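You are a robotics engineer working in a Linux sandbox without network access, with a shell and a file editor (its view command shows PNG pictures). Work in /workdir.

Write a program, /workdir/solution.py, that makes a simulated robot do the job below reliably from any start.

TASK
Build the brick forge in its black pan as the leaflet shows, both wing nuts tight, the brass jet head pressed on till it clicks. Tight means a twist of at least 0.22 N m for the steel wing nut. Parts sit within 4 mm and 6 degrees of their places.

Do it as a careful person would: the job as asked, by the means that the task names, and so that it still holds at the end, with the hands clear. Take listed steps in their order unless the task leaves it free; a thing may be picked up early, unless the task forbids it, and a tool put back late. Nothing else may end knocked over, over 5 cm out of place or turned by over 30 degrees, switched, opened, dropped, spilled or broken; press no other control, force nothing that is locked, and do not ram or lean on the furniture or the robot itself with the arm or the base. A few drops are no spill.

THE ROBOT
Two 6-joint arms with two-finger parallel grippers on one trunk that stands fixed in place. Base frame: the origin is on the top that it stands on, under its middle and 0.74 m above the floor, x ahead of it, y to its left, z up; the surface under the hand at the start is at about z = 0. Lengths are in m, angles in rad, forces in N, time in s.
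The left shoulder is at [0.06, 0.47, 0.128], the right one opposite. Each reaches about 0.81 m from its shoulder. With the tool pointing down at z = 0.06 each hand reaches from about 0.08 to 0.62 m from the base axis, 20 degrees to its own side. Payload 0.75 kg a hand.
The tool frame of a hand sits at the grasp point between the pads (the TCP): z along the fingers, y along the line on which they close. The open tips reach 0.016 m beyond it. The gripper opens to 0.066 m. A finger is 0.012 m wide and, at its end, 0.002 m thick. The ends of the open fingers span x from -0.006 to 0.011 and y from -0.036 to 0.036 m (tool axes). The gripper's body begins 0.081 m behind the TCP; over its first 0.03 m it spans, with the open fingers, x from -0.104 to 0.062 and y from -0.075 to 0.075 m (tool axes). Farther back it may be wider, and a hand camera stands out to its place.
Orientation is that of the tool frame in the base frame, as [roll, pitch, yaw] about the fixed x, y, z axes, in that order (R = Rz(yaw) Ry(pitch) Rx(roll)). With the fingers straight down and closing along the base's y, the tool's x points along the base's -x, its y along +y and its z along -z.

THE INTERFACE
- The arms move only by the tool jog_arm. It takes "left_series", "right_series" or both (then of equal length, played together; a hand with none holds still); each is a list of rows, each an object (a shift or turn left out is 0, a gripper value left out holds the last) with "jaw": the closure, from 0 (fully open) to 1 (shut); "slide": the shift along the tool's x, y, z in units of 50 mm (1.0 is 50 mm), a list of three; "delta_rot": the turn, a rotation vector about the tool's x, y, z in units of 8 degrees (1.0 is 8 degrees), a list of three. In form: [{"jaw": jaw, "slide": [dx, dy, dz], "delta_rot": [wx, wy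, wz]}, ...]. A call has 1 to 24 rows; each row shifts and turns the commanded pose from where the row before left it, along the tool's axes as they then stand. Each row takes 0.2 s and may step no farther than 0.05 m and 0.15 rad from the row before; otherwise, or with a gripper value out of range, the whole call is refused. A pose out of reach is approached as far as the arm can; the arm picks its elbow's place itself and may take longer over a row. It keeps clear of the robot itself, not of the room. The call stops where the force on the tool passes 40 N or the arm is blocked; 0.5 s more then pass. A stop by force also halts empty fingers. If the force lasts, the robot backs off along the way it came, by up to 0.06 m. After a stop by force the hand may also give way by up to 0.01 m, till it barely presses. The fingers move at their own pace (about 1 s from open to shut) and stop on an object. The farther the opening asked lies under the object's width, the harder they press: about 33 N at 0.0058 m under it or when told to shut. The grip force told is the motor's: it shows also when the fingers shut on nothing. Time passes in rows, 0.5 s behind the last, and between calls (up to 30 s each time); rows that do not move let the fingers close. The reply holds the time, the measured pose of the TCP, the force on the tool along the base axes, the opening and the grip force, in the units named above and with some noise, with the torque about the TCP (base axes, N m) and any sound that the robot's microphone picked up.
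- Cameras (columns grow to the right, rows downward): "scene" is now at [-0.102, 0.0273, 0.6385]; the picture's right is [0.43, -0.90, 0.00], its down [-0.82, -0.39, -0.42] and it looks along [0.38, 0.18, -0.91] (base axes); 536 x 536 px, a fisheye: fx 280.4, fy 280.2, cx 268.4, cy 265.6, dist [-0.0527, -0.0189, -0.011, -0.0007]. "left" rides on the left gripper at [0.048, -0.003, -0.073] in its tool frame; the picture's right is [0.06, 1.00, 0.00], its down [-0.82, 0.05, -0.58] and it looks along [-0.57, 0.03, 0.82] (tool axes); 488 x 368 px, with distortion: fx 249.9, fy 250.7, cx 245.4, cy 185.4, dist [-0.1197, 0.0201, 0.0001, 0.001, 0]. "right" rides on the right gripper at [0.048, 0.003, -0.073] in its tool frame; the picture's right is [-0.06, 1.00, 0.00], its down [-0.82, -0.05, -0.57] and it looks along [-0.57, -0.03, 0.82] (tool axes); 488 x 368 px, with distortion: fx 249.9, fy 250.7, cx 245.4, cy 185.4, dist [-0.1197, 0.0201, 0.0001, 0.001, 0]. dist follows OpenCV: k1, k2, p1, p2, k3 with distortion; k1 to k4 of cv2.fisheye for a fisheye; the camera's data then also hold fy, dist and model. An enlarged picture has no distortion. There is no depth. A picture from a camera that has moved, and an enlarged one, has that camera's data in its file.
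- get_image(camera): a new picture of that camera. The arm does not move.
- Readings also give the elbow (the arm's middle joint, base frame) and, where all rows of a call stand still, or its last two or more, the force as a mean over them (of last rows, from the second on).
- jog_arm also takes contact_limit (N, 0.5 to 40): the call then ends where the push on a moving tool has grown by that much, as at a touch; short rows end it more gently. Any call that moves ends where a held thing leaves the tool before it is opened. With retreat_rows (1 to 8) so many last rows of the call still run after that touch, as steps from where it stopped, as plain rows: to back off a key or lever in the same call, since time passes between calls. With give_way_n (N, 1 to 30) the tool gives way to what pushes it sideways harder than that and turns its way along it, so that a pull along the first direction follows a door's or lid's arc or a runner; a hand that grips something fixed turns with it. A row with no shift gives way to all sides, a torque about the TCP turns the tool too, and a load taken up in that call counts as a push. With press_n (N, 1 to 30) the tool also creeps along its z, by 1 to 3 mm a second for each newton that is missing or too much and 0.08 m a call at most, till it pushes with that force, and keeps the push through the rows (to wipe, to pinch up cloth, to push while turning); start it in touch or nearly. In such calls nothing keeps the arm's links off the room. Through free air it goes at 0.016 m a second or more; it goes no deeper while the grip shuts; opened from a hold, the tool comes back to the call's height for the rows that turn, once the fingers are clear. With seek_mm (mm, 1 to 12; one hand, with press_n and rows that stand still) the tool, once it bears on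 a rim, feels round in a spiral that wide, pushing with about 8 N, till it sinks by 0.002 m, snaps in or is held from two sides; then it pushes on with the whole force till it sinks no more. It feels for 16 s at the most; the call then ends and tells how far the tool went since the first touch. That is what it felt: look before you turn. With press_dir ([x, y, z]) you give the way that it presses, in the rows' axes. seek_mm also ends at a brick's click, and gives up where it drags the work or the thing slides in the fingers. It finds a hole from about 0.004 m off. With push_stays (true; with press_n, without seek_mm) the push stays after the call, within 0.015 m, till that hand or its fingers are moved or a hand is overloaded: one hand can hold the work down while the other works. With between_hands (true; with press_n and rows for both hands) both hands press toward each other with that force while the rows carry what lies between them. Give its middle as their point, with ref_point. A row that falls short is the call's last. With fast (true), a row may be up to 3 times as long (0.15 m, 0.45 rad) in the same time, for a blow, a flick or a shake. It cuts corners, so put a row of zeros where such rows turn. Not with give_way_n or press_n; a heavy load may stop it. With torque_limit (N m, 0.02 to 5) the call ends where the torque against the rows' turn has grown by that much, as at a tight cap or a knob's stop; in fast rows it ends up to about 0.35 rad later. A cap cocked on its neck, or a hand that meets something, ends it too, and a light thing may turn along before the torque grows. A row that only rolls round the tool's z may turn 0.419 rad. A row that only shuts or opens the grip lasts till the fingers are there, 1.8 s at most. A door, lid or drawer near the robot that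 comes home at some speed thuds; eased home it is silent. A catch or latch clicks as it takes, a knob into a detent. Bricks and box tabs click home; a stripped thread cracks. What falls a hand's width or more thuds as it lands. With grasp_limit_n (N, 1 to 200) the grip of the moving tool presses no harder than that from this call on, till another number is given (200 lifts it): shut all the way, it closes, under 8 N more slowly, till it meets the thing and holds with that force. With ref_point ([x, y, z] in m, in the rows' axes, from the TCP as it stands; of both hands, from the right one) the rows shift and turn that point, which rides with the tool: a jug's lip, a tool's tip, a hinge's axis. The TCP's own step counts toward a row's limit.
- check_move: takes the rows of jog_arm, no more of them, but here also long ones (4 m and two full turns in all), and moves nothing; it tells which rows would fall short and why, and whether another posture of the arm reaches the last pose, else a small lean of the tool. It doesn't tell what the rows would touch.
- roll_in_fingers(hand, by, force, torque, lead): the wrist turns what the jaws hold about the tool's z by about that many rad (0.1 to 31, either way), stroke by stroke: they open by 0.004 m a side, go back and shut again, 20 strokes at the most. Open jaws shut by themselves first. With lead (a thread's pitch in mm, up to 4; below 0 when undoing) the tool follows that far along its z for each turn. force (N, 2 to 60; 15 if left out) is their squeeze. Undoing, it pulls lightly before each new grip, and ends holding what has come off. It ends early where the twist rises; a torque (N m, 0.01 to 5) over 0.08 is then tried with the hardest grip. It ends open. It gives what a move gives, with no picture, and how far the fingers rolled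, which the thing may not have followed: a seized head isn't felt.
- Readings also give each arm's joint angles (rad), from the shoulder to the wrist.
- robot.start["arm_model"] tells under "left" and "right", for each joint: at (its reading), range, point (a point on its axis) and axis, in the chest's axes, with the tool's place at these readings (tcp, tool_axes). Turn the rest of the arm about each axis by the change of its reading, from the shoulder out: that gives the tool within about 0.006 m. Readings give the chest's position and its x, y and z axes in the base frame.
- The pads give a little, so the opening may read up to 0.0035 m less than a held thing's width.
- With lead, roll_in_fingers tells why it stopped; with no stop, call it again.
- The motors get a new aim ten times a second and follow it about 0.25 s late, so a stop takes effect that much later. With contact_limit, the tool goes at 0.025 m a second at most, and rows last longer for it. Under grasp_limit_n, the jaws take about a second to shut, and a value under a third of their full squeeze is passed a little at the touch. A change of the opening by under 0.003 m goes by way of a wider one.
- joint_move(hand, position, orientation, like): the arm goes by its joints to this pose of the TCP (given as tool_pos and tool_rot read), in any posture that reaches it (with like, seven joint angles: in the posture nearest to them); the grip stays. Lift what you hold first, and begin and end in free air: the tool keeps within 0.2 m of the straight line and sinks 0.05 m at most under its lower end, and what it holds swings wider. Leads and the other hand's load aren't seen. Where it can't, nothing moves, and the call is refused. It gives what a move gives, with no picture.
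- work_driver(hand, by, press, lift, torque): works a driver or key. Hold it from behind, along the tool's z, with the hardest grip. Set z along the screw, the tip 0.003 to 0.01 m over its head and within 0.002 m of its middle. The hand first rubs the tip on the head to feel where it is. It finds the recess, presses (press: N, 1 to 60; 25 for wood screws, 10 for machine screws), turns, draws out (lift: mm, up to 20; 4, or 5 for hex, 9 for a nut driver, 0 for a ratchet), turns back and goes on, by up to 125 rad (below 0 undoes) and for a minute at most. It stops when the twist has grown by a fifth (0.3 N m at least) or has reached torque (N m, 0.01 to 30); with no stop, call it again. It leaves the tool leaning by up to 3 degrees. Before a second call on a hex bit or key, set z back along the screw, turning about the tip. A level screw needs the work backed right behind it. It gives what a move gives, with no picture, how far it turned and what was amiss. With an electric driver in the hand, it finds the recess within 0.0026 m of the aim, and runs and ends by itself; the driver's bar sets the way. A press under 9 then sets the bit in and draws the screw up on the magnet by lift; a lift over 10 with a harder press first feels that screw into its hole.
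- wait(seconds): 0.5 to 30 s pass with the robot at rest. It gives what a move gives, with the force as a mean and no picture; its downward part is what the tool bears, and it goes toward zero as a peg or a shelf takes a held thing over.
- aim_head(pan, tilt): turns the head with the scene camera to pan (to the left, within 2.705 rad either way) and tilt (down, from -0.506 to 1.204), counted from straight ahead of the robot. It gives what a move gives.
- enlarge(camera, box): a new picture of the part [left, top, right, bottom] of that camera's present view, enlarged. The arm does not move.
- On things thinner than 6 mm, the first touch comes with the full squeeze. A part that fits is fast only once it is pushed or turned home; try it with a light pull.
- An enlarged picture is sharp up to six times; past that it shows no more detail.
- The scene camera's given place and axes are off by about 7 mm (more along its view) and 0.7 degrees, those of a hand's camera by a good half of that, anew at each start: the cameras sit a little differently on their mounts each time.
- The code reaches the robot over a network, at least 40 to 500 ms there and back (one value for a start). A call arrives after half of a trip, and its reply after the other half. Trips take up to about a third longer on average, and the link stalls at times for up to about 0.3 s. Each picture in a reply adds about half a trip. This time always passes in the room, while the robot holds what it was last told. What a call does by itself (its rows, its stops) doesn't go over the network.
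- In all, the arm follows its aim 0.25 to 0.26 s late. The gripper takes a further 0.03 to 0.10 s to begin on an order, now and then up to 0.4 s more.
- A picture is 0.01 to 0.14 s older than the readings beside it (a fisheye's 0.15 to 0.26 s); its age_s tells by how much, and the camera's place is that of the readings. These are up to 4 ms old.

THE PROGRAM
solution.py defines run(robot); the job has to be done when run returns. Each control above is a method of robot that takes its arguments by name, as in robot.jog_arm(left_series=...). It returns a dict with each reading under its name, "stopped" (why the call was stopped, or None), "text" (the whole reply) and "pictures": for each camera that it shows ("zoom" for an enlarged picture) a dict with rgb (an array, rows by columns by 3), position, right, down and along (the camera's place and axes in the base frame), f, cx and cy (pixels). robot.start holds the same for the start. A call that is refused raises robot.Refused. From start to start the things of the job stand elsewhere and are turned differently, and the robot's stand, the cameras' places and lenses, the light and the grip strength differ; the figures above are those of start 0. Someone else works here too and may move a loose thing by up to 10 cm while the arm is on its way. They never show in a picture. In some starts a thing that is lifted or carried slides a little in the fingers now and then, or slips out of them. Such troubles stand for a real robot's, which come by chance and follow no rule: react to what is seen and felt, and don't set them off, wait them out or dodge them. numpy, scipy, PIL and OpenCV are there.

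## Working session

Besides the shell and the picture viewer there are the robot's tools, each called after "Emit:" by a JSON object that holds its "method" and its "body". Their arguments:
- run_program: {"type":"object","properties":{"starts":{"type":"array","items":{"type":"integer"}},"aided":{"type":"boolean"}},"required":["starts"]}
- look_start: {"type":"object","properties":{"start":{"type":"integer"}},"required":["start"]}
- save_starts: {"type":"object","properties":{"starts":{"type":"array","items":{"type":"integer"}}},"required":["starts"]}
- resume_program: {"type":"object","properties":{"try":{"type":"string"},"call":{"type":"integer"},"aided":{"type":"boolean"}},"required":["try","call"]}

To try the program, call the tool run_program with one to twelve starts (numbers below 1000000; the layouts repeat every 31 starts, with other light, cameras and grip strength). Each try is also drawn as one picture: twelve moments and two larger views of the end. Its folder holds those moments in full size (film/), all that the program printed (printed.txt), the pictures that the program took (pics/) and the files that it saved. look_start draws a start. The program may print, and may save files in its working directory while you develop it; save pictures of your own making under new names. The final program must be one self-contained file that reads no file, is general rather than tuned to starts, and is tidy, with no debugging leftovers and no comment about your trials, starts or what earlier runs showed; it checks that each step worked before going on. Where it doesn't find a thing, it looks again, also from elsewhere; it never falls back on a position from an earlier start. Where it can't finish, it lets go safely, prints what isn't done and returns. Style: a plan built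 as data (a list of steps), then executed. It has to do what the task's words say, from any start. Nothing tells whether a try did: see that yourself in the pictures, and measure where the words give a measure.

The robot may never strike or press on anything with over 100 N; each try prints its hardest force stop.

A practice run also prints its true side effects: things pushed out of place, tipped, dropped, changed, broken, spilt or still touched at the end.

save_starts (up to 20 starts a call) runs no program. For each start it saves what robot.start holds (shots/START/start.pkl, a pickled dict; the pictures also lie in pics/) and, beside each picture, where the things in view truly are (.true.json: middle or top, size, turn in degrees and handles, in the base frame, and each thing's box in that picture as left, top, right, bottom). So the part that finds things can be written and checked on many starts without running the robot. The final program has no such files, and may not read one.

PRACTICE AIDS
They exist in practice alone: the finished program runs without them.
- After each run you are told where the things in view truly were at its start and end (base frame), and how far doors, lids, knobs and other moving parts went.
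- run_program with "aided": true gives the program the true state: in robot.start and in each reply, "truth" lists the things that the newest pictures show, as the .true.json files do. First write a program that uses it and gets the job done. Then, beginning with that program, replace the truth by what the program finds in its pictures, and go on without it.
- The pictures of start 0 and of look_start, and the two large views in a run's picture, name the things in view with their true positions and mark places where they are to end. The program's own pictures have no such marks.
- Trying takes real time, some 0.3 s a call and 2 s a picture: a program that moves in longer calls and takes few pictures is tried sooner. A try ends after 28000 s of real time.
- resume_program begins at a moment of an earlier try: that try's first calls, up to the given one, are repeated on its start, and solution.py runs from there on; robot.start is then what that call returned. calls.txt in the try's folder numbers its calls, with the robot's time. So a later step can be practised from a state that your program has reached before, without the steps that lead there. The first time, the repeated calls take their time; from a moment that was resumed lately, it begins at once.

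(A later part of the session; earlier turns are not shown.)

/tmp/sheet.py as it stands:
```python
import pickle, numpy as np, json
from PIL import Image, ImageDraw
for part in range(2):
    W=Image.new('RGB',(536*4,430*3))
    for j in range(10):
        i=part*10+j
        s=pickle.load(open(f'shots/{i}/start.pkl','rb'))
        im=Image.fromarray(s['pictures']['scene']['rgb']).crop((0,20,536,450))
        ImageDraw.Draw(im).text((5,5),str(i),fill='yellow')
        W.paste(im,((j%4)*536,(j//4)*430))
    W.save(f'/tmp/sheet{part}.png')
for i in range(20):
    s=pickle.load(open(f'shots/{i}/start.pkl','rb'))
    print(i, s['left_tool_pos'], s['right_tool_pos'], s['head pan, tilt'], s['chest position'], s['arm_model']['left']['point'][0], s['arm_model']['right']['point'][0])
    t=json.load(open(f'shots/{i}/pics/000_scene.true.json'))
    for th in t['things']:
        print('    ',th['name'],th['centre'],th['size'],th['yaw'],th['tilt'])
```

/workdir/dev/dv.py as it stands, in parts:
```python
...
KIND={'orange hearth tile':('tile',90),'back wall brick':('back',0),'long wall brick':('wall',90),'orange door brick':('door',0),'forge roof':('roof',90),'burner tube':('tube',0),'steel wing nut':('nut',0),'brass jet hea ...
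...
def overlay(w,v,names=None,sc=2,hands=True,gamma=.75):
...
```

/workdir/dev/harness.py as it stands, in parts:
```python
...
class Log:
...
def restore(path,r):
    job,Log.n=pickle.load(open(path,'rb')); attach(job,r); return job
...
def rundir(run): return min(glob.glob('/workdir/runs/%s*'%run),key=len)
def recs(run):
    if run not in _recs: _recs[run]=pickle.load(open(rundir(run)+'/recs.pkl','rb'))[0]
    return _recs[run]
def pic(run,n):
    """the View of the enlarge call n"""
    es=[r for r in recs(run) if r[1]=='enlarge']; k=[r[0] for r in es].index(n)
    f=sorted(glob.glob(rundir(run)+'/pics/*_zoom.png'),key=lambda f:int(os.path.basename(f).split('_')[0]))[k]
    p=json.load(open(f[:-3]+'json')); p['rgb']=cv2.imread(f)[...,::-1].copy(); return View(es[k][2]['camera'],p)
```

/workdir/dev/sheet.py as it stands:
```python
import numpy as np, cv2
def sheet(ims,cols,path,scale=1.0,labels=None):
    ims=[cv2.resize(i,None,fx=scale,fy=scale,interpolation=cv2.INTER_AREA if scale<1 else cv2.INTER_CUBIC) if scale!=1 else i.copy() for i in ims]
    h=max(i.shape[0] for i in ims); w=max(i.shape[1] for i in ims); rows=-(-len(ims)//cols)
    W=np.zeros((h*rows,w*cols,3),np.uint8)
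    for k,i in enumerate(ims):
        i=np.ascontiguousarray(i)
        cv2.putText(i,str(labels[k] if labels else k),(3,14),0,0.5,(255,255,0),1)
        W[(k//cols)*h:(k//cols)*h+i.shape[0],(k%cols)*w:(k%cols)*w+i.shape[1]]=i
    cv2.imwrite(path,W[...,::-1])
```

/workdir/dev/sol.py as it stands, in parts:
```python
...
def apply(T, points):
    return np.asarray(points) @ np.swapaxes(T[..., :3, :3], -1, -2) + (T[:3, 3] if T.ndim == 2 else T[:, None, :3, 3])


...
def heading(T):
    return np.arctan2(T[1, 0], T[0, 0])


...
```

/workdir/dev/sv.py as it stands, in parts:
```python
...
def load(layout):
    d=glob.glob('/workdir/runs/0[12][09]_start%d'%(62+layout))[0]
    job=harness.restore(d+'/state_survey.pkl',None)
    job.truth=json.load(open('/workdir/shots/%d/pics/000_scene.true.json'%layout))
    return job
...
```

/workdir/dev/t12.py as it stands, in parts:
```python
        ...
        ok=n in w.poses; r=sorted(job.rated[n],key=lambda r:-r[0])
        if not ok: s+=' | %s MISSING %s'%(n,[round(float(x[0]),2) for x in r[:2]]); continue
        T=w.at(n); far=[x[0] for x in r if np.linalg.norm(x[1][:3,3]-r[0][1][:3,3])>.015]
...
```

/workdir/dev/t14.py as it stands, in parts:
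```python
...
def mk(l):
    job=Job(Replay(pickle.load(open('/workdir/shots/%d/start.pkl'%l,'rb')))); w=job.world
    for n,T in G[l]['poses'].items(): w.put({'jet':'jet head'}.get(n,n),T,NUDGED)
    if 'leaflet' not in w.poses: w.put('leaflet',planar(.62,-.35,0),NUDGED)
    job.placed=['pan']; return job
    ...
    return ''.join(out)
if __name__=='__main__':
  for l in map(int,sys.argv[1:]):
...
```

```bash
cd /workdir; cat /tmp/dry_all.txt | cut -c1-420; for s in 53 57; do echo == $s; grep -E "PICK|PRINT|OFFSET" runs/038_start$s/log.txt | cut -c1-170 | head -50; done
```

```text
0 32s  | tile L20(1.3) | back L34(0.6) | wall L41(0.9 g3.1/10.5) | wall L20(0.6) | roof R34(0.7) | nut L0(0.1) | nut L0(0.4)[second nut]>[ 0.17 -0.  ]>R0(0.1) | tube R34(0.6) | jet R27(1.2) | door L0(1.0)
1 140s  | tile R27(1.6 g10.5/9.1) | back L0(0.6)[back wall]>[0.17 0.12]>R20(0.3) | wall L0(0.9)[first wall]>[0.2  0.09]>R20(0.6) | wall L20(0.6) | roof R20(0.3) | nut L0(0.8) | nut R0(0.6n) | tube R20(0.3) | jet R20(0.5) | door L20(2.0) out[-8.  2.][door]>[0.2  0.12]>L0(1.0)
2 215s  | tile L0(0.0)[first wall]>[0.17 0.09]>DRAG[tile]l(0.3) [180.  -0.   0.]>[0.4  0.23] L20(1.3) out[-20.  20.] | back L34(0.6) | wall R20(0.6) | wall L20(0.6) | roof R27(0.7 g7.1/10.6) | nut L0(0.1) | nut L10(0.5)[second nut]>[ 0.2  -0.09]>R0(0.1) | tube R34(0.6) | jet R27(0.7) | door R0(1.0)
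3 29s  | tile L0(1.0) out[0. 8.] | back L10(0.2) | wall L20(0.6) | wall L20(0.6) | roof R41(0.9 g9.2/10.4) out[ -7. -27.] | nut L0(0.1) | nut R0(1.3) | tube R34(0.6) | jet R34(0.8) | door R0(1.0)
4 36s  | tile R20(1.3) | back L34(0.6) | wall L41(0.9 g8.1/10.4) | wall L20(0.6) | roof R34(0.7) out[-6. -6.] | nut L0(0.1) | nut L0(0.5)[second nut]>[ 0.17 -0.09]>R0(0.1) | tube R34(0.6) | jet R27(0.7) | door R0(1.0)
5 94s  | tile L48(2.9 g3.2/10.7) | back L20(1.2 g10.4/6.5)[back wall]>[0.2  0.09]>R20(0.3) | wall L0(0.9)[first wall]>[0.2  0.09]>R20(0.6) | wall L20(0.6) | roof R20(0.3) | nut L0(0.9) | nut R0(0.1) | tube R20(0.3) | jet R20(0.5) | door L0(1.0)
6 12s  | tile L20(1.3) | back L34(0.6) | wall L41(0.9 g7.1/10.4) | wall L10(0.6) | roof R34(0.7) | nut L0(0.1) | nut R0(0.1) | tube R34(0.6) | jet R27(0.7) | door R0(1.0)
7 29s  | tile L20(1.3) | back L34(0.6) | wall R20(0.6) | wall L20(0.6) | roof R34(0.7) | nut L0(0.1) | nut L0(0.7)[second nut]>[0.17 0.09]>R0(0.4) | tube R34(0.6) | jet R27(0.7) | door L0(1.0)
8 31s  | tile L20(1.3) | back L41(1.6n g10.5/9.9) | wall L41(0.9 g6.0/10.4) | wall L41(1.1 g10.6/8.5) | roof R34(0.7) | nut L0(0.1) | nut L-27(1.3)[first nut]>[ 0.17 -0.09]>R0(0.1) | tube R34(0.6) | jet R27(0.7) | door R0(1.0)
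9 24s  | tile L20(1.3) | back L34(0.6) | wall L41(0.9 g3.6/10.4) | wall L20(0.6) | roof R34(0.7) out[  0. -72.] | nut L0(0.1) | nut L20(1.2)[second nut]>[ 0.14 -0.12]>R0(0.1) | tube R34(0.6) | jet L27(0.7) | door R0(1.0)
10 21s  | tile L20(1.3) | back L34(0.6) | wall R27(0.6) | wall L20(0.6) | roof R34(0.7) out[ 17. -62.] | nut L0(0.1) | nut L27(1.2)[first nut]>[ 0.2  -0.09]>R0(0.1) | tube R34(0.7) | jet R27(0.7) | door R0(1.0)
11 87s  | tile R20(1.3) | back L41(1.5 g10.7/9.9) | wall L41(0.9 g4.8/10.4) | wall L20(0.6) | roof R34(0.7) | nut L0(0.1) | nut R0(0.1) | tube R34(0.6) | jet R-34(2.4) | door R0(1.0)
12 45s  | tile L0(2.7 g8.2/10.7) out[ 6. 10.] | back L34(0.6) | wall L41(0.9 g2.8/10.4) | wall L20(0.6) | roof R34(0.7) out[-11. -11.] | nut L0(0.1) | nut L0(0.4)[second nut]>[ 0.2  -0.03]>R0(0.1) | tube R34(0.6) | jet R27(0.7) | door R0(1.0)
14 97s  | tile R0(1.0) | back L41(1.5 g5.6/10.7) | wall L0(0.9)[first wall]>[ 0.17 -0.06]>R20(0.6) | wall L20(0.6) | roof R20(0.3) | nut L0(0.8) | nut L10(0.6)[second nut]>[ 0.2  -0.09]>R0(0.1) | tube R20(0.3) | jet R41(2.2) out[ -6. -10.] | door R0(1.0)
15 18s  | tile L20(1.3) | back L34(0.6) | wall L41(0.9 g9.5/10.4) | wall L20(0.6) | roof R41(0.7) out[-19. -70.] | nut L0(0.1) | nut L10(0.6)[first nut]>[ 0.2  -0.09]>R0(0.1) | tube R34(0.6) | jet R27(0.7) | door R0(1.0)
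16 60s  | tile L20(1.3) | back L34(0.6) | wall R20(0.6) | wall L20(0.6) | roof R34(0.7) | nut L0(0.1) | nut L20(0.7)[second nut]>[ 0.2  -0.09]>R0(0.1) | tube R34(0.6) | jet R0(1.0)[jet head]>[ 0.17 -0.09]>R27(0.7) | door R0(1.0)
17 59s  | tile L0(1.2 g10.4/9.8) | back L41(0.9 g10.5/9.3) | wall L20(0.6) | wall L20(0.6) | roof R48(2.4 g7.9/10.8) | nut L0(0.1) | nut L0(1.4)[second nut]>[0.17 0.09]>R0(1.1) | tube R41(0.7) | jet L20(0.5) | door R0(1.0)
18 20s  | tile L20(1.3) | back L34(0.7) | wall L34(0.9 g7.0/10.5) | wall L20(0.6) | roof R34(0.7) | nut L0(0.1) | nut R0(0.1) | tube R34(0.6) | jet R27(0.7) | door R0(1.0)
19 71s  | tile L0(0.0)[first wall]>[0.17 0.21]>DRAG[tile]l(0.3) [ 0. -0.  0.]>[0.38 0.24] L10(1.3 g7.9/10.4) | back L27(0.8 g2.3/10.4) | wall L41(0.9 g2.7/10.4) | wall L20(0.6) | roof R34(0.7) | nut L0(0.1) | nut L0(0.7)[second nut]>[0.17 0.09]>R0(0.4) | tube R34(0.6) | jet R27(0.7) | door R0(1.0)
== 53
[30 82] PICK tile left cost 1.5 lean -10 open 0.066 at [0.371, 0.186, -0.0] 1
[70 146] OFFSET tile [-0.4, 0.6, -0.8] [-0.1, 0.2, -0.0] {}
[70 146] PICK DRAG back wall left cost 2.6 at [0.618, 0.155, -0.0]
[91 181] PICK back wall left cost 0.6 lean -34 open 0.052 at [0.57, 0.204, -0.0] 43
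[129 229] OFFSET back wall [-0.4, 0.2, -0.9] [1.1, 0.1, 0.2] {}
[129 229] PICK second wall right cost 0.6 lean -20 open 0.052 at [0.21, 0.107, -0.0] 73
[177 292] OFFSET second wall [-0.5, -0.4, -1.3] [0.3, 0.4, 0.4] {}
[177 292] PICK first wall left cost 0.6 lean -20 open 0.052 at [0.308, 0.333, -0.0] 98
[220 356] OFFSET first wall [1.6, -0.1, -1.0] [0.2, 0.3, -0.2] {}
[220 356] PICK roof right cost 0.7 lean -34 open 0.048 at [0.377, -0.255, 0.0] 88
[266 426] OFFSET roof [-0.1, 0.5, 0.4] [0.1, -0.7, 0.3] {}
[267 426] PICK first nut left cost 0.1 lean -0 open 0.039 at [0.096, -0.026, -0.0] 12
[304 489] OFFSET first nut [-0.1, -0.1, -0.6] [-0.3, 0.3, 62.3] {}
[351 580] OFFSET first nut [0.1, -0.0, -6.5] [0.2, 0.4, -111.3] {'first nut': np.float64(33.36076468714254)}
[361 580] PICK second nut left cost 0.4 lean -0 open 0.039 at [0.601, 0.381, -0.0] -0
[393 653] PICK second nut right cost 0.1 lean -0 open 0.039 at [0.171, -0.031, -0.0] -0
[431 724] OFFSET second nut [-0.7, -0.1, -0.4] [-2.1, 1.0, 62.2] {'first nut': np.float64(33.36076468714254)}
[477 815] OFFSET second nut [-0.2, 0.1, -6.4] [-0.1, -0.7, -112.3] {'first nut': np.float64(33.36076468714254), 'second nut': np.float64(33.37269555540909)}
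[527 892] OFFSET second nut [-0.3, -0.2, 0.0] [1.3, 0.2, -87.7] {'first nut': np.float64(33.36076468714254), 'second nut': np.float64(39.57710131911645)}
[608 1002] OFFSET first nut [0.0, -0.0, -0.1] [-0.4, 0.3, 104.8] {'first nut': np.float64(37.698512705103944), 'second nut': np.float64(39.57710131911645)}
[631 1039] OFFSET second nut [-0.3, -0.2, 0.2] [1.2, 0.0, -87.5] {'first nut': np.float64(37.698512705103944), 'second nut': np.float64(39.576664880497674)}
[631 1039] PICK tube right cost 2.2 lean 90 open 0.041 at [0.062, -0.224, 0.014] 30
[664 1091] PRINT put the burner tube in: no tube can be reached
[671 1106] PRINT put the burner tube in: no tube can be reached
[674 1109] PRINT put the burner tube in: no tube can be reached
[677 1113] PRINT put the burner tube in: no tube can be reached
[680 1116] PRINT put the burner tube in: no tube can be reached
[683 1120] PRINT put the burner tube in: no tube can be reached
[686 1123] PRINT put the burner tube in: no tube can be reached
[689 1127] PRINT put the burner tube in: no tube can be reached
[689 1127] PRINT Stopped: could not put the burner tube in.  Not done: put the burner tube in, press the jet head on, stand the door in its slot
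== 57
[77 182] PICK tile left cost 1.4 lean -0 open 0.066 at [0.163, 0.086, -0.0] -2
[109 239] PICK tile right cost 1.1 lean -0 open 0.066 at [0.14, 0.059, -0.0] 135
[152 293] OFFSET tile [-0.7, -0.8, -0.7] [-0.1, 0.1, 0.0] {}
[152 293] PICK back wall left cost 0.6 lean -0 open 0.052 at [0.447, 0.22, 0.0] 103
[184 341] PICK back wall right cost 0.3 lean -20 open 0.052 at [0.2, 0.09, -0.0] 90
[321 499] PRINT stand the back wall: the back wall does not go down into its place
[346 542] PICK back wall right cost 0.6 lean -34 open 0.052 at [0.199, 0.0, 0.0] 91
[479 707] PRINT stand the back wall: the back wall does not go down into its place
[504 751] PICK back wall right cost 0.6 lean -20 open 0.052 at [0.199, 0.024, 0.0] 90
[603 864] PRINT stand the back wall: the back wall does not go down into its place
[629 909] PICK back wall right cost 0.8 lean -34 open 0.052 at [0.227, 0.122, 0.0] 45
[740 1040] PRINT stand the back wall: the back wall does not go down into its place
[766 1087] PICK back wall right cost 0.9 lean -20 open 0.052 at [0.212, 0.105, 0.0] 45
[818 1157] PRINT stand the back wall: the right arm was short of reach
[826 1183] PRINT stand the back wall: the right arm was stopped in row 15 (right hand): the arm was blocked; the commanded pose is now the measured one
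[850 1222] PICK back wall right cost 1.1 lean -34 open 0.052 at [0.197, 0.004, 0.0] 92
[969 1349] PRINT stand the back wall: the back wall does not go down into its place
[994 1392] PICK back wall right cost 1.1 lean -20 open 0.052 at [0.199, 0.024, 0.0] 90
[1105 1513] PRINT stand the back wall: the back wall does not go down into its place
[1105 1513] PRINT Stopped: could not stand the back wall.  Not done: stand the back wall, stand the right wall, stand the left wall, lay the roof on, start the left wing 
```

```bash
cd /workdir; cat dev/vs.py dev/lg.py; cat src/p4*.py
```

```text
import sys,glob,cv2
sys.path.insert(0,'/workdir/dev')
from sheet import sheet
run=sys.argv[1]; sel=sys.argv[2:]
d=min(glob.glob('/workdir/runs/%s*'%run),key=len)
fs=sorted(glob.glob(d+'/v*.jpg'))
if sel and ':' in sel[0]:
    a,b=sel[0].split(':'); fs=[f for f in fs if int(a or 0)<=int(f[-8:-4])<=int(b or 9999)]
elif sel: fs=[d+'/v%04d.jpg'%int(s) for s in sel]
cols=min(len(fs),2 if len(fs)<=4 else 3 if len(fs)<=9 else 4)
sheet([cv2.imread(f)[...,::-1] for f in fs],cols,'/tmp/a.png',min(1,1700/cols/1072),[f[-8:-4] for f in fs])
"""print calls of a run: lg.py RUN from to"""
import sys,glob,pickle,re,numpy as np
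d=min(glob.glob('/workdir/runs/%s*'%sys.argv[1]),key=len); a,b=int(sys.argv[2]),int(sys.argv[3])
recs,moves=pickle.load(open(d+'/recs.pkl','rb')); L={}
for ln in open(d+'/log.txt'):
    m=re.match(r'\[(\d+) \d+\](.*)',ln)
    if m: L.setdefault(int(m[1]),[]).append(m[2])
for n,name,k,r in recs:
    if not a<=n<=b: continue
    ls=L.get(n,[])
    if name=='jog_arm' and not any('  mv' in l for l in ls):
        side='left' if 'left_series' in k else 'right'; rows=k[side+'_series']
        what='jaw %.2f'%rows[-1]['jaw'] if 'jaw' in rows[-1] else 'roll %.2f'%(sum(x['delta_rot'][2] for x in rows)*8*np.pi/180)
        print(n,side[0],what,'q6',r[side+'_joint angles'][-1],'z',r[side+'_tool_pos'][2],'open',r[side+'_opening'],'F',r[side+'_contact_force'],'T',r[side+'_torque'],r.get('heard') or '')
    for l in ls: print(n,l[:190])
# ---------------------------------------------------------------- what is believed about the world

PARTS = {'pan': 'pan', 'leaflet': 'leaflet', 'roof': 'roof', 'first wall': 'wall', 'second wall': 'wall', 'back wall': 'back',
         'tile': 'tile', 'door': 'door', 'jet head': 'jet', 'tube': 'tube', 'first nut': 'nut', 'second nut': 'nut'}
DRIFT = spread(1.0, 0.15)       # of a hand, beyond what its joint offsets and flex explain
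FIT_FLOOR = spread(0.2, 0.12)   # error that all edges of one fit have in common


def view_pose(picture):
    return View(None, picture).told


class World:
    """Kalman filter with six numbers for each part, camera and kind of arm error."""

    def __init__(self, robot):
        self.robot = robot
        self.arms = {side: Arm(robot, side) for side in SHOULDERS}
        self.mounts = {side: inv(forward(side, arm.q)[-1]) @ view_pose(robot.start['pictures'][side])
                       for side, arm in self.arms.items()}
        priors = {'scene': spread(np.array([7, 7, 12]), 0.7), **{name: spread(1, 1) for name in PARTS}}
        for side in self.arms:
            priors.update({(side, 'offset'): np.eye(6) * (1.3 * DEG) ** 2, (side, 'flex'): np.eye(6) * (0.12 * DEG) ** 2,
                           (side, 'base'): spread(0.6, 0.01), (side, 'drift'): DRIFT, side: spread(3.5, 0.4)})
        self.slot = {key: slice(6 * i, 6 * i + 6) for i, key in enumerate(priors)}
        self.x, self.P = np.zeros(6 * len(priors)), np.zeros((6 * len(priors),) * 2)
        for key, prior in priors.items():
            self.P[self.slot[key], self.slot[key]] = prior
        self.poses, self.holder = {}, {}    # a held part's pose is kept in its tool's frame
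        self.settled = {side: forward(side, arm.q)[-1] for side, arm in self.arms.items()}
        self.head = None

    def value(self, *key):
        return self.x[self.slot[key if len(key) > 1 else key[0]]]

    def own(self, key, block):
        J = np.zeros((6, len(self.x)))
        J[:, self.slot[key]] = block
        return J

    def age(self, side):
        """Lets the hand's drift fade and its doubt grow with the way that the hand has gone."""
        now, k = forward(side, self.arms[side].q)[-1], self.slot[side, 'drift']
        step = untwist(inv(self.settled[side]) @ now)
        keep = np.exp(-np.linalg.norm(step[:3]) / 0.4 - np.linalg.norm(step[3:]) / 4)
        self.x[k] *= keep
        self.P[k] *= keep
        self.P[:, k] *= keep
        self.P[k, k] += (1 - keep ** 2) * DRIFT
        self.settled[side] = now

    def links(self, side):
        arm = self.arms[side]
        torque = gravity(side, arm.q, arm.load)
        return forward(side, arm.q + self.value(side, 'offset') + self.value(side, 'flex') * torque), torque

    def tool_frame(self, side):
        """The tool's true pose, and how the filter's numbers move it."""
        self.age(side)
        (*joints, T), torque = self.links(side)
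        drift = self.value(side, 'drift') + self.value(side, 'base')
        T = pose(rot(drift[3:]) @ T[:3, :3], T[:3, 3] + drift[:3])
        S = screws(joints, 0 * Z)
        return T, (self.own((side, 'offset'), S) + self.own((side, 'flex'), S * torque)
                   + sum(self.own((side, kind), adjoint(pose(p=T[:3, 3]))) for kind in ('drift', 'base')))

    def frame(self, key):
        """Pose and Jacobian of a part or a camera."""
        if key == 'scene':
            side, local = None, self.head @ twist(self.value(key))
        elif key in self.arms:
            side, local = key, self.mounts[key] @ twist(self.value(key))
        else:
            side, local = self.holder.get(key), self.poses[key]
        parent, J = self.tool_frame(side) if side else (np.eye(4), 0)
        return parent @ local, J + self.own(key, adjoint(parent @ local))

    def at(self, name):
        return self.frame(name)[0]

    def tool(self, side):
        return self.tool_frame(side)[0]

    def joints(self, side, T):
        """The joint readings at which the tool truly stands at T."""
        drift = self.value(side, 'drift') + self.value(side, 'base')
        q = backward(side, pose(rot(-drift[3:]) @ T[..., :3, :3], T[..., :3, 3] - drift[:3]))
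        return q - self.value(side, 'offset') - self.value(side, 'flex') * gravity(side, q, self.arms[side].load)

    def update(self, H, information, pull):
        PH = self.P @ H.T
        gain = PH @ np.linalg.inv(np.eye(len(H)) + information @ H @ PH)
        self.x += gain @ pull
        self.P -= gain @ information @ PH.T
        self.P = (self.P + self.P.T) / 2
        for name in self.poses:
            self.poses[name] = self.poses[name] @ twist(self.value(name))
            self.x[self.slot[name]] = 0

    def belief(self):
        return self.x.copy(), self.P.copy(), dict(self.poses)

    def believe(self, belief):
        self.x, self.P, self.poses = (field.copy() for field in belief)

    def loosen(self, key, covariance):
        self.P[self.slot[key], self.slot[key]] += covariance

    def put(self, name, T, covariance):
        """Starts afresh on where a part is."""
        k = self.slot[name]
        self.poses[name], self.P[k], self.P[:, k] = T, 0, 0
        self.holder.pop(name, None)
        self.loosen(name, covariance)

    def forget(self, name):
        self.poses.pop(name, None)
        self.holder.pop(name, None)

    def hand_over(self, name, side):
        """The part rides with this hand from now on, or with none."""
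        T = self.at(name)
        tool, J = self.tool_frame(side or self.holder.pop(name))
        F = np.eye(len(self.x))
        F[self.slot[name]] += (-1 if side else 1) * adjoint(inv(T)) @ J
        self.P = F @ self.P @ F.T
        self.poses[name] = inv(tool) @ T if side else T
        if side:
            self.holder[name] = side

    def seat(self, name, base, place, covariance):
        """Starts afresh on where a part is, from its place on the part base."""
        B, J = self.frame(base)
        F = np.eye(len(self.x))
        F[self.slot[name]] = adjoint(inv(B @ place)) @ J
        self.put(name, B @ place, covariance)
        self.P = F @ self.P @ F.T
        self.loosen(name, covariance)

    def hand_solids(self, side, camera=None):
        T, half = self.tool(side), self.arms[side].opening / 2
        return [(T @ shift(y=s * half), FINGERS[s]) for s in FINGERS] + [(T, PALM + (LENS if camera != side else []))]

    def arm_solids(self, side, camera=None):
        links = self.links(side)[0]
        return self.hand_solids(side, camera) + [(links[1] @ turn(Y, 0.2), LINK), (links[2], LINK)]

    def part_solids(self, but=()):
        """All that stands on the table, but for the parts named."""
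        fixtures = [(np.eye(4), TRUNK)] + ([(self.at('pan'), HOLDER)] if 'pan' in self.poses else [])
        return fixtures + [(self.at(name), SHAPES[PARTS[name]]) for name in self.poses if name not in but]

    def scene(self, camera, but=()):
        return ([(self.poses.get('pan', shift(x=0.38)), TABLE)] + self.part_solids(but)
                + [group for side in self.arms for group in self.arm_solids(side, camera)])

    def picture(self, camera, frame):
        view = View(camera, self.robot.enlarge(camera=camera, box=[int(round(v)) for v in frame])['pictures']['zoom'])
        if camera == 'scene':
            self.head = view.told
        view.T = self.at(camera)
        return view

    def measure(self, view, name, need=0.5):
        """Fits a part in a view and learns from it.  Returns the Fit, or None where the part is hidden."""
        (view.T, JC), (T, J) = self.frame(view.camera), self.frame(name)
        H = adjoint(inv(T)) @ (J - JC)
        fit = view.fit(T, SHAPES[PARTS[name]], self.scene(view.camera, [name]), H @ self.P @ H.T + FIT_FLOOR)
        if fit and fit.share >= need:
            self.learn(H, fit)
        return fit

    def learn(self, H, fit):
        damping = np.linalg.inv(np.eye(6) + fit.information @ FIT_FLOOR)
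        self.update(H, damping @ fit.information, damping @ fit.pull)
```

```bash
cd /workdir; cat src/p6*.py; head -90 runs/038_start57/log.txt | grep -v "  mv" | cut -c1-220; ls runs/038_start57/v00*.jpg | head -20
```

```text
# ---------------------------------------------------------------- finding parts by their colours

def colour_masks(F):
    """Which pixels could show which colour, from their features less those of the table."""
    bright, warm, yellow = F[..., 0], F[..., 1], F[..., 1] - 1.9 * F[..., 2]
    dark, pale = (bright < -0.4) & (warm < 0.2), (bright > -0.35) & (warm < -0.25)
    masks = dict(wood=(np.abs(warm) < 0.17) & (bright > -0.35), orange=(warm > 0.22) & (yellow < 0.3), brass=yellow > 0.25,
                 steel=warm < -0.22, iron=dark | (warm < -0.45), white=pale, paper=pale)
    return np.array([masks.get(colour, dark) for colour in COLOURS])


def samples(solids, count=160):
    """Points just inside the surface of a shape, and the numbers of their colours."""
    step = np.sqrt(max(np.prod(np.sort(solid.half)[1:]) for solid in solids)) / 5
    rows = [(solid.middle + (point - solid.middle) * np.maximum(1 - 0.0015 / solid.half, 0), list(COLOURS).index(solid.paint))
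            for solid in solids for point in solid.skin(step)]
    return tuple(map(np.array, zip(*(rows[i] for i in np.random.default_rng(0).permutation(len(rows))[:count]))))


SAMPLES = {kind: samples(solids) for kind, solids in SHAPES.items()}


class Clues:
    """What the colours of a view tell beyond the things of the scene that are known already."""

    def __init__(self, view, scene):
        self.view, self.grid = view, np.stack(np.mgrid[1:view.size[1]:3, 1:view.size[0]:3][::-1], -1)
        self.depth, owner, expected = self.cast(scene)
        F, self.table = features(cv2.GaussianBlur(view.rgb, (0, 0), 0.7)), owner == id(TABLE[0])
        wood = F[self.table & (F[..., 1] > 0.6)]
        self.seen = colour_masks(F - (np.median(wood, 0) if len(wood) > 200 else features(COLOURS['wood'])))
        self.seen[:, [0, -1]] = self.seen[:, :, [0, -1]] = False        # the rim stands for all beyond the picture
        self.bare = self.seen[0] & self.table
        self.votes = np.where(self.seen, 1, np.where(self.bare, -1.5, -0.3)).astype(np.float32)
        self.discount(expected, owner == 0)

    def cast(self, scene):
        return (cv2.resize(found.reshape(self.grid.shape[:2] + (-1,)).astype(float), self.view.size, interpolation=cv2.INTER_NEAREST)
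                for found in self.view.cast(self.grid.reshape(-1, 2), scene))

    def discount(self, expected, anything=False):
        """Takes the votes from pixels whose colour is as expected."""
        known = colour_masks(expected - features(COLOURS['wood'])) | np.isnan(expected[..., 0]) | anything
        self.votes[self.seen & np.array([cv2.dilate(mask.astype(np.uint8), np.ones((7, 7))) for mask in known], bool)] = 0

    def add(self, T, solids):
        """Takes one more thing as known."""
        depth, _, expected = self.cast([(T, solids)])
        self.discount(np.where((depth < self.depth)[..., None], expected, features(COLOURS['wood'])))
        self.depth = np.minimum(depth, self.depth)

    def lookup(self, Ts, points):
        """Rows and columns at which points carried with each pose would show, and whether nothing hides them."""
        cloud = apply(Ts, points)
        columns, rows = np.moveaxis(np.rint(self.view.project(cloud)).clip(0, self.view.size - 1).astype(int), -1, 0)
        return rows, columns, self.depth[rows, columns] > np.linalg.norm(cloud - self.view.T[:3, 3], axis=-1) - 0.008

    def support(self, Ts, kind, count=None):
        """For each pose, the mean vote for a thing of this kind there: 1 if all of it shows, 0 if it is hidden."""
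        points, colours = (field[:count] for field in SAMPLES[kind])
        rows, columns, shown = self.lookup(Ts, points)
        votes = self.votes[colours, rows, columns] * shown
        return votes.sum(-1) / np.where(votes == 0, 0.3, 1).sum(-1)

    def vacant(self, T, kind):
        """Whether the bare table shows where this thing should hide it."""
        rows, columns, shown = self.lookup(T, SAMPLES[kind][0])
        return (self.bare[rows, columns] & shown).mean() > (0.55 if kind == 'nut' else 0.25)

    def sightings(self, kind, rest, terrain, yaws, count=4):
        """The best distinct poses, with their support, of a thing that lies anywhere on the terrain in the attitude rest."""
        points = apply(rest, SAMPLES[kind][0])
        feet = np.array([(0, 0, 0), *itertools.product((-0.6, 0.6), (-0.6, 0.6), (0,))]) * points.max(0)

        def laid(spots, yaw):
            Ts = pose(rot(yaw * Z), spots)
            return pose(p=-terrain.headroom(Ts, feet)[:, None] * Z) @ Ts @ rest

        colour = np.bincount(SAMPLES[kind][1]).argmax()
        width = int(self.view.f * SHAPES[kind][0].reach / self.depth.min(initial=0.6, where=self.table)) + 2
        spots = np.mgrid[-0.09:0.74:0.004, -0.64:0.64:0.004, :1].reshape(3, -1).T
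        middles = terrain.heights[tuple(terrain.cells(spots).T)] + min(points[:, 2].mean(), 0.02)
        pixels = self.view.project(spots + middles[:, None] * Z)
        spots, (columns, rows) = spots[self.view.inside(pixels, 0)], pixels[self.view.inside(pixels, 0)].astype(int).T
        spots = spots[cv2.blur(self.votes[colour].clip(0), (width, width))[rows, columns] > 0.06]
        rough = np.max([self.support(laid(spots, yaw), kind, 20) for yaw in yaws[::4]], 0)
        spots = spots[np.argsort(-rough)[:min(400, (rough > 0.05).sum())]]
        Ts = np.array([laid(spots, yaw) for yaw in yaws])
        support, Ts, found = np.array([self.support(row, kind) for row in Ts]).ravel(), Ts.reshape(-1, 4, 4), []
        while len(found) < count and len(Ts) and support.max() > 0.2:
            best = Ts[support.argmax()]
            found.append((support.max(), best))
            turned = np.abs((Ts @ inv(rest))[:, :3, 0] @ (best @ inv(rest))[:3, 1])
            support = np.where((np.linalg.norm(Ts[:, :3, 3] - best[:3, 3], axis=1) < 0.012) & (turned < 0.3), 0, support)
        return found

[15 47] look right | pan 0.89/112 [10.5, -27.4, -3.9, -4.0, -0.1, -0.9] 
[18 51] look right | pan 0.89/144 [-2.1, 2.4, -3.0, -0.4, 0.8, -0.1] 
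[21 56] look right | pan 0.85/134  
[27 72] look left | pan 0.79/132 [-3.8, 5.3, -6.3, 2.8, -0.0, -2.5] 
[29 76] look left | pan 0.84/140 [5.5, -2.8, 0.4, 0.1, 0.0, -0.1] 
[32 80] look left | pan 0.89/133 [4.4, -0.9, 1.4, 0.1, -0.6, -0.1] 
[35 85] look left | pan 0.44/88 [-2.7, -1.6, 2.8, -0.2, 0.2, -0.2] 
[38 109] look right | pan 0.72/135 [-2.1, 5.9, 3.2, 0.1, 0.4, 0.1] 
[43 121] look left 
[46 128] look left | pan 0.35/15 [0.2, 0.8, -1.3, 0.1, -0.0, 0.0] 
[49 134] look left | pan 0.55/108 [-0.6, -1.8, 1.3, -0.1, 0.0, -0.1] 
[52 146] look left | pan 0.73/43 [0.9, 2.8, -1.3, 0.1, -0.0, 0.0] 
[54 151] look left | pan 0.73/28 [-1.0, -0.6, 0.5, -0.1, 0.0, -0.0] 
[60 164] look right 
[63 171] look right | pan 0.76/24 [0.3, 1.1, 1.5, 0.1, -0.0, 0.0] 
[66 175] look right | pan 0.89/130  
[69 182] look right | pan 0.91/82 [1.6, -3.3, 0.5, 0.0, -0.1, -0.1] 
[69 182] STEP make room around the pan
[69 182] CHECKPOINT 1
[69 182] STEP lay the hearth tile
[70 182] TEXT right hand would fall short: row 2, 3 (row 2: joint 6 at its end (1 is at the shoulder); short by 0.127 m and 0.576 rad; another posture of the arm reaches the last pose)
[73 182] TEXT left hand would fall short: row 2, 3 (row 2: joint 6 at its end (1 is at the shoulder); short by 0.172 m and 1.012 rad; another posture of the arm reaches the last pose)
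[75 182] TEXT left hand would fall short: row 2, 3 (row 2: joint 6 at its end (1 is at the shoulder); short by 0.172 m and 1.012 rad; another posture of the arm reaches the last pose)
[77 182] PICK tile left cost 1.4 lean -0 open 0.066 at [0.163, 0.086, -0.0] -2
[84 213] look left 
[84 213] look scene | pan 0.69/18  
[84 213] look left | tile 0.99/173 [1.8, 1.8, -1.5, -0.1, -0.1, 0.1]  TRUE d[10, 2, -1] tilt 0/0
[84 213] look scene | tile 0.93/95 [-1.6, -1.7, -0.1, -0.1, -0.0, -0.2]  TRUE d[8, 0, -1] tilt 0/0
[87 215] look left | tile 0.97/167   TRUE d[8, 0, -1] tilt 0/0
[89 217] look left | tile 0.92/156   TRUE d[8, 0, -1] tilt 0/0
[94 222] look left 
[94 222] look scene | pan 0.64/48  
[94 222] look left | tile 0.74/150 [3.8, 1.0, 1.7, 0.4, 0.3, -0.2]  TRUE d[11, 0, 1] tilt 0/1
[94 222] look scene | tile 0.63/55   TRUE d[11, -1, 1] tilt 0/0
[94 222] look scene | tile 0.76/54   TRUE d[7, 0, 0] tilt 0/0
[94 222] look left | tile 0.73/151 [1.1, 0.5, 0.8, 0.0, -0.2, -0.0]  TRUE d[8, 0, 1] tilt 0/0
[100 231] look left | pan 0.45/56  
[100 231] look scene 
[100 231] look left | tile 0.75/153   TRUE d[10, 0, -1] tilt 2/0
[100 231] look scene | tile 0.88/100 [1.3, 2.2, 0.2, 1.4, -0.2, 0.2]  TRUE d[8, 0, -1] tilt 2/2
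runs/038_start57/v0015.jpg
runs/038_start57/v0018.jpg
runs/038_start57/v0021.jpg
runs/038_start57/v0027.jpg
runs/038_start57/v0029.jpg
runs/038_start57/v0032.jpg
runs/038_start57/v0035.jpg
runs/038_start57/v0038.jpg
runs/038_start57/v0043.jpg
runs/038_start57/v0046.jpg
runs/038_start57/v0049.jpg
runs/038_start57/v0052.jpg
runs/038_start57/v0054.jpg
runs/038_start57/v0060.jpg
runs/038_start57/v0063.jpg
runs/038_start57/v0066.jpg
runs/038_start57/v0069.jpg
runs/038_start57/v0084.jpg
runs/038_start57/v0087.jpg
runs/038_start57/v0089.jpg
```

```bash
cd /workdir; cat src/p2*.py; cat dev/t30.py dev/dv.py
```

```text
# ---------------------------------------------------------------- fitting shapes to pictures

Edges = namedtuple('Edges', 'points pixels normals steps weights')
Fit = namedtuple('Fit', 'motion information pull share count')
SHADOW = 0.13       # this near a hand's camera, all faces of a thing look alike in the hand's shadow


class View:
    """An enlarged (pinhole) picture.  T is the camera's pose as now believed."""

    def __init__(self, camera, picture):
        self.camera, self.rgb = camera, np.asarray(picture['rgb'])
        self.f, self.centre = picture['f'], np.array([picture['cx'], picture['cy']])
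        axes = np.array([picture['right'], picture['down'], picture['along']]).T
        self.T = self.told = pose(Rotation.from_matrix(axes).as_matrix(), picture['position'])
        self.size = np.array(self.rgb.shape[1::-1])

    def project(self, points):
        Q = apply(inv(self.T), points)
        return Q[..., :2] / np.maximum(Q[..., 2:], 1e-3) * self.f + self.centre

    def inside(self, pixels, margin=6):
        return ((pixels > margin) & (pixels < self.size - 1 - margin)).all(-1)

    def rays(self, pixels):
        return unit(np.c_[(pixels - self.centre) / self.f, np.ones(len(pixels))] @ self.T[:3, :3].T)

    def cast(self, pixels, scene):
        """Depth, solid (its id) and expected colour features at these pixels."""
        rays, eye = self.rays(pixels), self.T[:3, 3]
        depth, owner = np.full(len(rays), np.inf), np.zeros(len(rays), np.int64)
        colour = np.tile(features(COLOURS['room']), (len(rays), 1))
        for T, solids in scene:
            origin, local = (eye - T[:3, 3]) @ T[:3, :3], rays @ T[:3, :3]
            for solid in solids:
                k, t, normals = solid.hit(origin, local)
                nearer = t < depth[k]
                k = k[nearer]
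                depth[k], owner[k] = t[nearer], id(solid)
                light = np.where(depth[k] > SHADOW, np.maximum(normals[nearer] @ T[2, :3], 0), 0.9)
                colour[k] = solid.colour + np.outer(light - 1, (0.45, 0, 0))
        return depth, owner, colour

    def edges(self, T, solids, scene, count=220):
        """Points on the visible edges of a shape at T, with the colour step expected across each."""
        eye, rows = apply(inv(T), self.T[:3, 3]), []
        for solid in (solid for solid in solids if solid.weight):
            a, b, n1, n2 = solid.edges
            front1, front2, bend = ((eye - a) * n1).sum(1) > 0, ((eye - a) * n2).sum(1) > 0, (n1 * n2).sum(1)
            outward = unit(np.cross(b - a, eye - a))
            outward *= np.sign(((n1 + n2) * outward).sum(1))[:, None]
            corner = (n1 + n2) / (1 + bend[:, None])
            inset = solid.rounding * (np.where((front1 ^ front2)[:, None], outward, unit(corner)) - corner)
            shown = (front1 ^ front2) | (front1 & front2 & (bend < 0.8) & solid.matt)
            rows.append((a[shown], b[shown], inset[shown], np.full(shown.sum(), solid.weight), np.full(shown.sum(), id(solid))))
        a, b, inset, weights, owners = map(np.concatenate, zip(*rows))
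        lengths = np.linalg.norm(self.project(apply(T, a)) - self.project(apply(T, b)), axis=1).clip(1e-6, 900)
        ends = np.cumsum(lengths)
        marks = np.arange(1.0, lengths.sum(), np.clip(lengths.sum() / count, 2.5, 9))
        k = np.searchsorted(ends, marks)
        points = b[k] + ((ends[k] - marks) / lengths[k])[:, None] * (a - b)[k]
        world = apply(T, points)
        pixels = self.project(world)
        keep = self.inside(pixels) & ((world - self.T[:3, 3]) @ self.T[:3, 2] > 0.02)
        k, points, world, pixels = k[keep], points[keep], world[keep], pixels[keep]
        normals = unit(self.project(apply(T, points + 1e-4 * unit(b - a)[k])) - pixels)[:, ::-1] * (1, -1)
        probes = np.vstack([pixels, pixels - 2 * normals, pixels + 2 * normals])
        depth, owner, colour = (np.split(found, 3) for found in self.cast(probes, [(T, solids)] + scene))
        steps = colour[2] - colour[1]
        keep = ((depth[0] > np.linalg.norm(world - self.T[:3, 3], axis=1) - 5e-4) & np.isfinite(steps[:, 0])
                & ((owner[1] == owners[k]) | (owner[2] == owners[k])) & ((owner[1] != owner[2]) | (depth[0] > SHADOW)))
        weights = weights[k] * np.where(world[:, 2] < 0.001, 0.3, 1)
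        points = (points + inset[k])[keep]
        return Edges(points, self.project(apply(T, points)), normals[keep], steps[keep], weights[keep])

    def jacobian(self, T, points, directions):
        """Pixels that points move along directions for a small motion of their body, in its own axes."""
        C = inv(self.T) @ T
        Q = apply(C, points)
        g = (np.c_[directions, -(directions * Q[:, :2]).sum(1) / Q[:, 2]] * (self.f / Q[:, 2:])) @ C[:3, :3]
        return np.c_[g, np.cross(points, g)]

    def match(self, edges, reach):
        """Offset along its normal and quality (0 to 1) of the picture's edge nearest to each model edge."""
        offsets = np.arange(-reach - 2, reach + 2.01, 0.5)
        line = edges.pixels[:, None] + offsets[:, None] * edges.normals[:, None]
        along = (edges.normals[:, ::-1] * (-1, 1))[:, None]
        image = self.rgb.astype(np.float32)
        profile = np.mean([cv2.remap(image, (line + k * along).astype(np.float32), None, cv2.INTER_LINEAR,
                                     borderMode=cv2.BORDER_REPLICATE) for k in (-1.5, 0, 1.5)], 0)
        F, offsets, rows = features(profile), offsets[4:-4], np.arange(len(line))
        jumps = F[:, 8:] - F[:, :-8]
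        signed = np.linalg.norm(edges.steps, axis=1) > 0.1
        score = np.where(signed[:, None], np.einsum('nkc,nc->nk', jumps, unit(edges.steps)), np.linalg.norm(jumps, axis=2))
        best = np.argmax(score * np.exp(-(offsets / reach) ** 2), 1)
        light = (profile / 255) ** 2
        slope = np.einsum('nkc,nc->nk', light[:, 6:-2] - light[:, 2:-6], unit(light[rows, best + 8] - light[rows, best]))
        near = np.abs(np.arange(len(offsets)) - best[:, None]) <= 4
        peak = np.argmax(np.where(near, slope, -np.inf), 1).clip(1, len(offsets) - 2)
        y0, y1, y2 = (slope[rows, peak + k] for k in (-1, 0, 1))
        sharp = (y1 >= y0) & (y1 >= y2)
        fine = np.where(sharp, 0.25 * (y0 - y2) / np.minimum(y0 - 2 * y1 + y2, -1e-9), 0)
        return offsets[peak] + fine, sharp * np.clip((score[rows, best] - 0.04) / 0.2, 0, 1) * np.where(signed, 1, 0.3)

    def search(self, T, edges, prior):
        """The motion within the prior that lays the edges best on the picture, by a shrinking random search."""
        use = np.linalg.norm(edges.steps, axis=1) > 0.25
        points, pixels, normals, steps, weights = (field[use] for field in edges)
        if len(points) < 12:
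            return np.zeros(6)
        root = np.linalg.cholesky(prior + 1e-14 * np.eye(6))
        J = np.stack([self.jacobian(T, points, np.tile(d, (len(points), 1))) @ root for d in np.eye(2)])
        blur = np.clip(np.sqrt(np.percentile((J ** 2).sum((0, 2)), 80)) / 4, 1.5, 8)
        expected = (steps / np.maximum((steps ** 2).sum(1, keepdims=True), 0.1)).astype(np.float32)
        random, mean, scale, F = np.random.default_rng(0), np.zeros(6), np.eye(6), features(self.rgb)
        for trials in (1200, 800, 400, 400, 300, 300, 200, 200):
            smooth = cv2.GaussianBlur(F, (0, 0), blur) * np.float32(0.31 * np.hypot(blur, 1))
            z = np.vstack([mean, mean + random.standard_normal((trials, 6)) @ scale.T])
            where = (pixels + np.einsum('dnk,tk->tnd', J, z)).astype(np.float32)
            seen = sum(normals[:, d] * np.einsum('tnc,nc->tn', cv2.remap(cv2.Sobel(smooth, -1, 1 - d, d), where, None,
                                                                         cv2.INTER_LINEAR), expected) for d in (0, 1))
            score = np.clip(seen, -0.2, 1) @ weights / weights.sum() - 0.004 * (z ** 2).sum(1)
            elite = z[np.argsort(-score)[:24]]
            mean = elite[:8].mean(0)
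            scale = np.linalg.cholesky((elite - mean).T @ (elite - mean) / 20 + 0.1 * scale @ scale.T + 1e-6 * np.eye(6))
            blur = max(1.5, 0.75 * blur)
        return root @ mean

    def fit(self, T, solids, scene, prior):
        """Fits a shape expected at T, give or take the prior.  None where too little of it shows."""
        edges = self.edges(T, solids, scene)
        if len(edges.points) < 14:
            return None
        J = self.jacobian(T, edges.points, edges.normals)
        doubt = np.sqrt(np.percentile(((J @ prior) * J).sum(1), 80))
        motion = self.search(T, edges, prior) if doubt > 2.5 else np.zeros(6)
        for reach, again in ((6, doubt > 2.5), (4, False), (3, True), (2.5, False)):
            here = T @ twist(motion)
            if again:
                edges = self.edges(here, solids, scene)
                if len(edges.points) < 14:
                    return None
            edges = edges._replace(pixels=self.project(apply(here, edges.points)))
            offsets, quality = self.match(edges, reach)
            J = self.jacobian(here, edges.points, edges.normals)
            residual, target = offsets, offsets + J @ motion
            for _ in range(3):
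                w = edges.weights * quality / (1 + (3.5 * residual / reach) ** 2) / 1.2 ** 2
                information, pull = J.T @ (w[:, None] * J), J.T @ (w * target)
                motion = prior @ np.linalg.solve(np.eye(6) + information @ prior, pull)
                residual = target - J @ motion
        telling = edges.weights * np.clip(np.linalg.norm(edges.steps, axis=1) / 0.6, 0.05, 1)
        share = telling @ (quality / (1 + (residual / 1.5) ** 4)) / telling.sum()
        return Fit(motion, information, pull, share, telling.sum())


"""finder on toppled parts"""
from harness import *
import sys
for s in sys.argv[1:]:
    run='029_start'+s; job=restore(rundir(run)+'/state_0.pkl',None); n0=Log.n; job.begun=True; job.widths={}; w=job.world
    views=[pic(run,n0+1+i) for i in range(6)]; truth=recs(run)[-1][3]['truth']
    miss=job.missing(); t=time.time(); job.find(miss,views); print(run,'%.0fs'%(time.time()-t))
    for n in miss:
        c=[t for t in truth if t['name'] in KIND and KIND[t['name']][0]==PARTS[n]]
        if n not in w.poses: print('  ',n,'MISSING',[(t['centre'],t['tilt']) for t in c]); continue
        loc=SKINS[PARTS[n]]; mid=apply(w.at(n),(loc.max(0)+loc.min(0))/2); t=min(c,key=lambda t:np.linalg.norm(mid-t['centre']))
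        print('  ',n,'att',attitude(PARTS[n],w.at(n)),'d',((mid-t['centre'])*1e3).round(),'tilt %.0f'%(tilt(w.at(n))/DEG),t['tilt'],t['centre'])
    for v in views: v.T=w.at('scene')
    sheet([overlay(w,v,None,1,False) for v in views],3,'/tmp/f%s.png'%s)
"""development helpers"""
import pickle,time,json,glob,os
import numpy as np, cv2
from sheet import sheet
import sol
from sol import *
np.set_printoptions(precision=2,suppress=True,linewidth=200)
KIND={'orange hearth tile':('tile',90),'back wall brick':('back',0),'long wall brick':('wall',90),'orange door brick':('door',0),'forge roof':('roof',90),'burner tube':('tube',0),'steel wing nut':('nut',0),'brass jet head':('jet',0),'leaflet':('leaflet',90)}
def truth_poses(truth):
    out=[]
    for t in truth:
        k,a=KIND[t['name']]; out.append((k,planar(*t['centre'][:2],(t['yaw']+a)*DEG,t['foot_top_z'][0]),t))
    return out
def put_truth(w,truth,cov=None):
    for k,T,t in truth_poses(truth):
        n=next(n for n in PARTS if PARTS[n]==k and n not in w.poses); w.put(n,T,spread(np.array([3,3,.2]),np.array([.1,.1,2])) if cov is None else cov)
def overlay(w,v,names=None,sc=2,hands=True,gamma=.75):
    im=cv2.resize((255*(v.rgb/255.)**gamma).astype(np.uint8),None,fx=sc,fy=sc,interpolation=cv2.INTER_CUBIC)
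    def dots(px,c):
        for u in px:
            x,y=np.round((u+.5)*sc-.5).astype(int); im[y:y+1+(sc>1),x:x+1+(sc>1)]=c
    for n in names or w.poses:
        dots(v.edges(w.at(n),SHAPES[PARTS[n]],w.scene(v.camera,[n]),400).pixels,(0,255,255))
    if hands:
        g=np.mgrid[0:v.size[1]:2,0:v.size[0]:2][::-1].reshape(2,-1).T
        d,o,c=v.cast(g.astype(float),[x for s in w.arms for x in w.arm_solids(s,v.camera)])
        o=o.reshape(len(range(0,v.size[1],2)),-1); e=np.zeros(o.shape,bool); e[1:]|=o[1:]!=o[:-1]; e[:,1:]|=o[:,1:]!=o[:,:-1]
        dots(np.maximum(g[e.ravel()]-.5,0),(255,0,255))
    return im
class Replay:
    def __init__(s,start): s.start=start
    def enlarge(s,**k): return s.next
    def check_move(s,**k): return dict(text='')
```

```bash
cd /workdir/dev; export OMP_NUM_THREADS=1 OPENBLAS_NUM_THREADS=1; cat > t38.py <<'E'
"""belief after prepare against the truth; replay of the first survey"""
from harness import *
import sys
def report(job,truth,only_bad=True):
    w=job.world; out=[]
    for n in PARTS:
        if n=='pan': continue
        c=[t for t in truth if t['name'] in KIND and KIND[t['name']][0]==PARTS[n]]
        if n not in w.poses: out.append('%s MISSING'%n); continue
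        if not c: continue
        loc=SKINS.get(PARTS[n]); 
        if loc is None: continue
        mid=apply(w.at(n),(loc.max(0)+loc.min(0))/2); t=min(c,key=lambda t:np.linalg.norm(mid-t['centre'])); d=(mid-t['centre'])*1e3
        if np.linalg.norm(d)>14 or not only_bad: out.append('%s d%s'%(n,d.round()))
    return out
if __name__=='__main__':
  for run in sys.argv[1:]:
    job=restore(rundir(run)+'/state_1.pkl',None); R=recs(run); truth={}
    print(run,Log.n,report(job,pickle.load(open('/workdir/shots/%d/start.pkl'%(int(run.split('start')[1])%31),'rb')).get('truth') or [t for r in R[:Log.n] if r[0]<Log.n for t in r[3].get('truth') or []]))
E
python t38.py $(cd ../runs; ls -d 038_*); python - <<'E'
from harness import *
run='038_start57'; job=restore(rundir(run)+'/state_1.pkl',None); w=job.world
print([(r[0],r[1],r[2].get('camera')) for r in recs(run)[:12]])
vs=[pic(run,n) for n in range(3,9)]
for v in vs: v.T=w.at('scene')
sheet([overlay(w,v,None,1,False) for v in vs],3,'/tmp/a.png')
for n in w.poses: print(n,w.at(n)[:3,3],heading(w.at(n))/DEG)
E
```

```text
038_start126 32 []
038_start51 35 []
038_start52 30 []
038_start53 30 []
038_start54 32 []
038_start55 32 []
038_start56 32 []
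038_start57 69 ['first wall d[-82. -72.  -1.]', 'back wall d[101.  52.  -1.]']
038_start58 62 []
038_start59 30 ['second nut d[22. -3. -5.]']
038_start60 34 []
038_start61 32 []
[(1, 'aim_head', None), (2, 'get_image', 'scene'), (3, 'joint_move', None), (4, 'jog_arm', None), (5, 'joint_move', None), (6, 'jog_arm', None), (7, 'enlarge', 'scene'), (8, 'enlarge', 'scene'), (9, 'enlarge', 'scene'), (10, 'enlarge', 'scene'), (11, 'enlarge', 'scene'), (12, 'enlarge', 'scene')]Traceback (most recent call last):
  File "<stdin>", line 4, in <module>
  File "/workdir/dev/harness.py", line 114, in pic
    es=[r for r in recs(run) if r[1]=='enlarge']; k=[r[0] for r in es].index(n)
                                                    ~~~~~~~~~~~~~~~~~~~~~~~~^^^
ValueError: 3 is not in list
```

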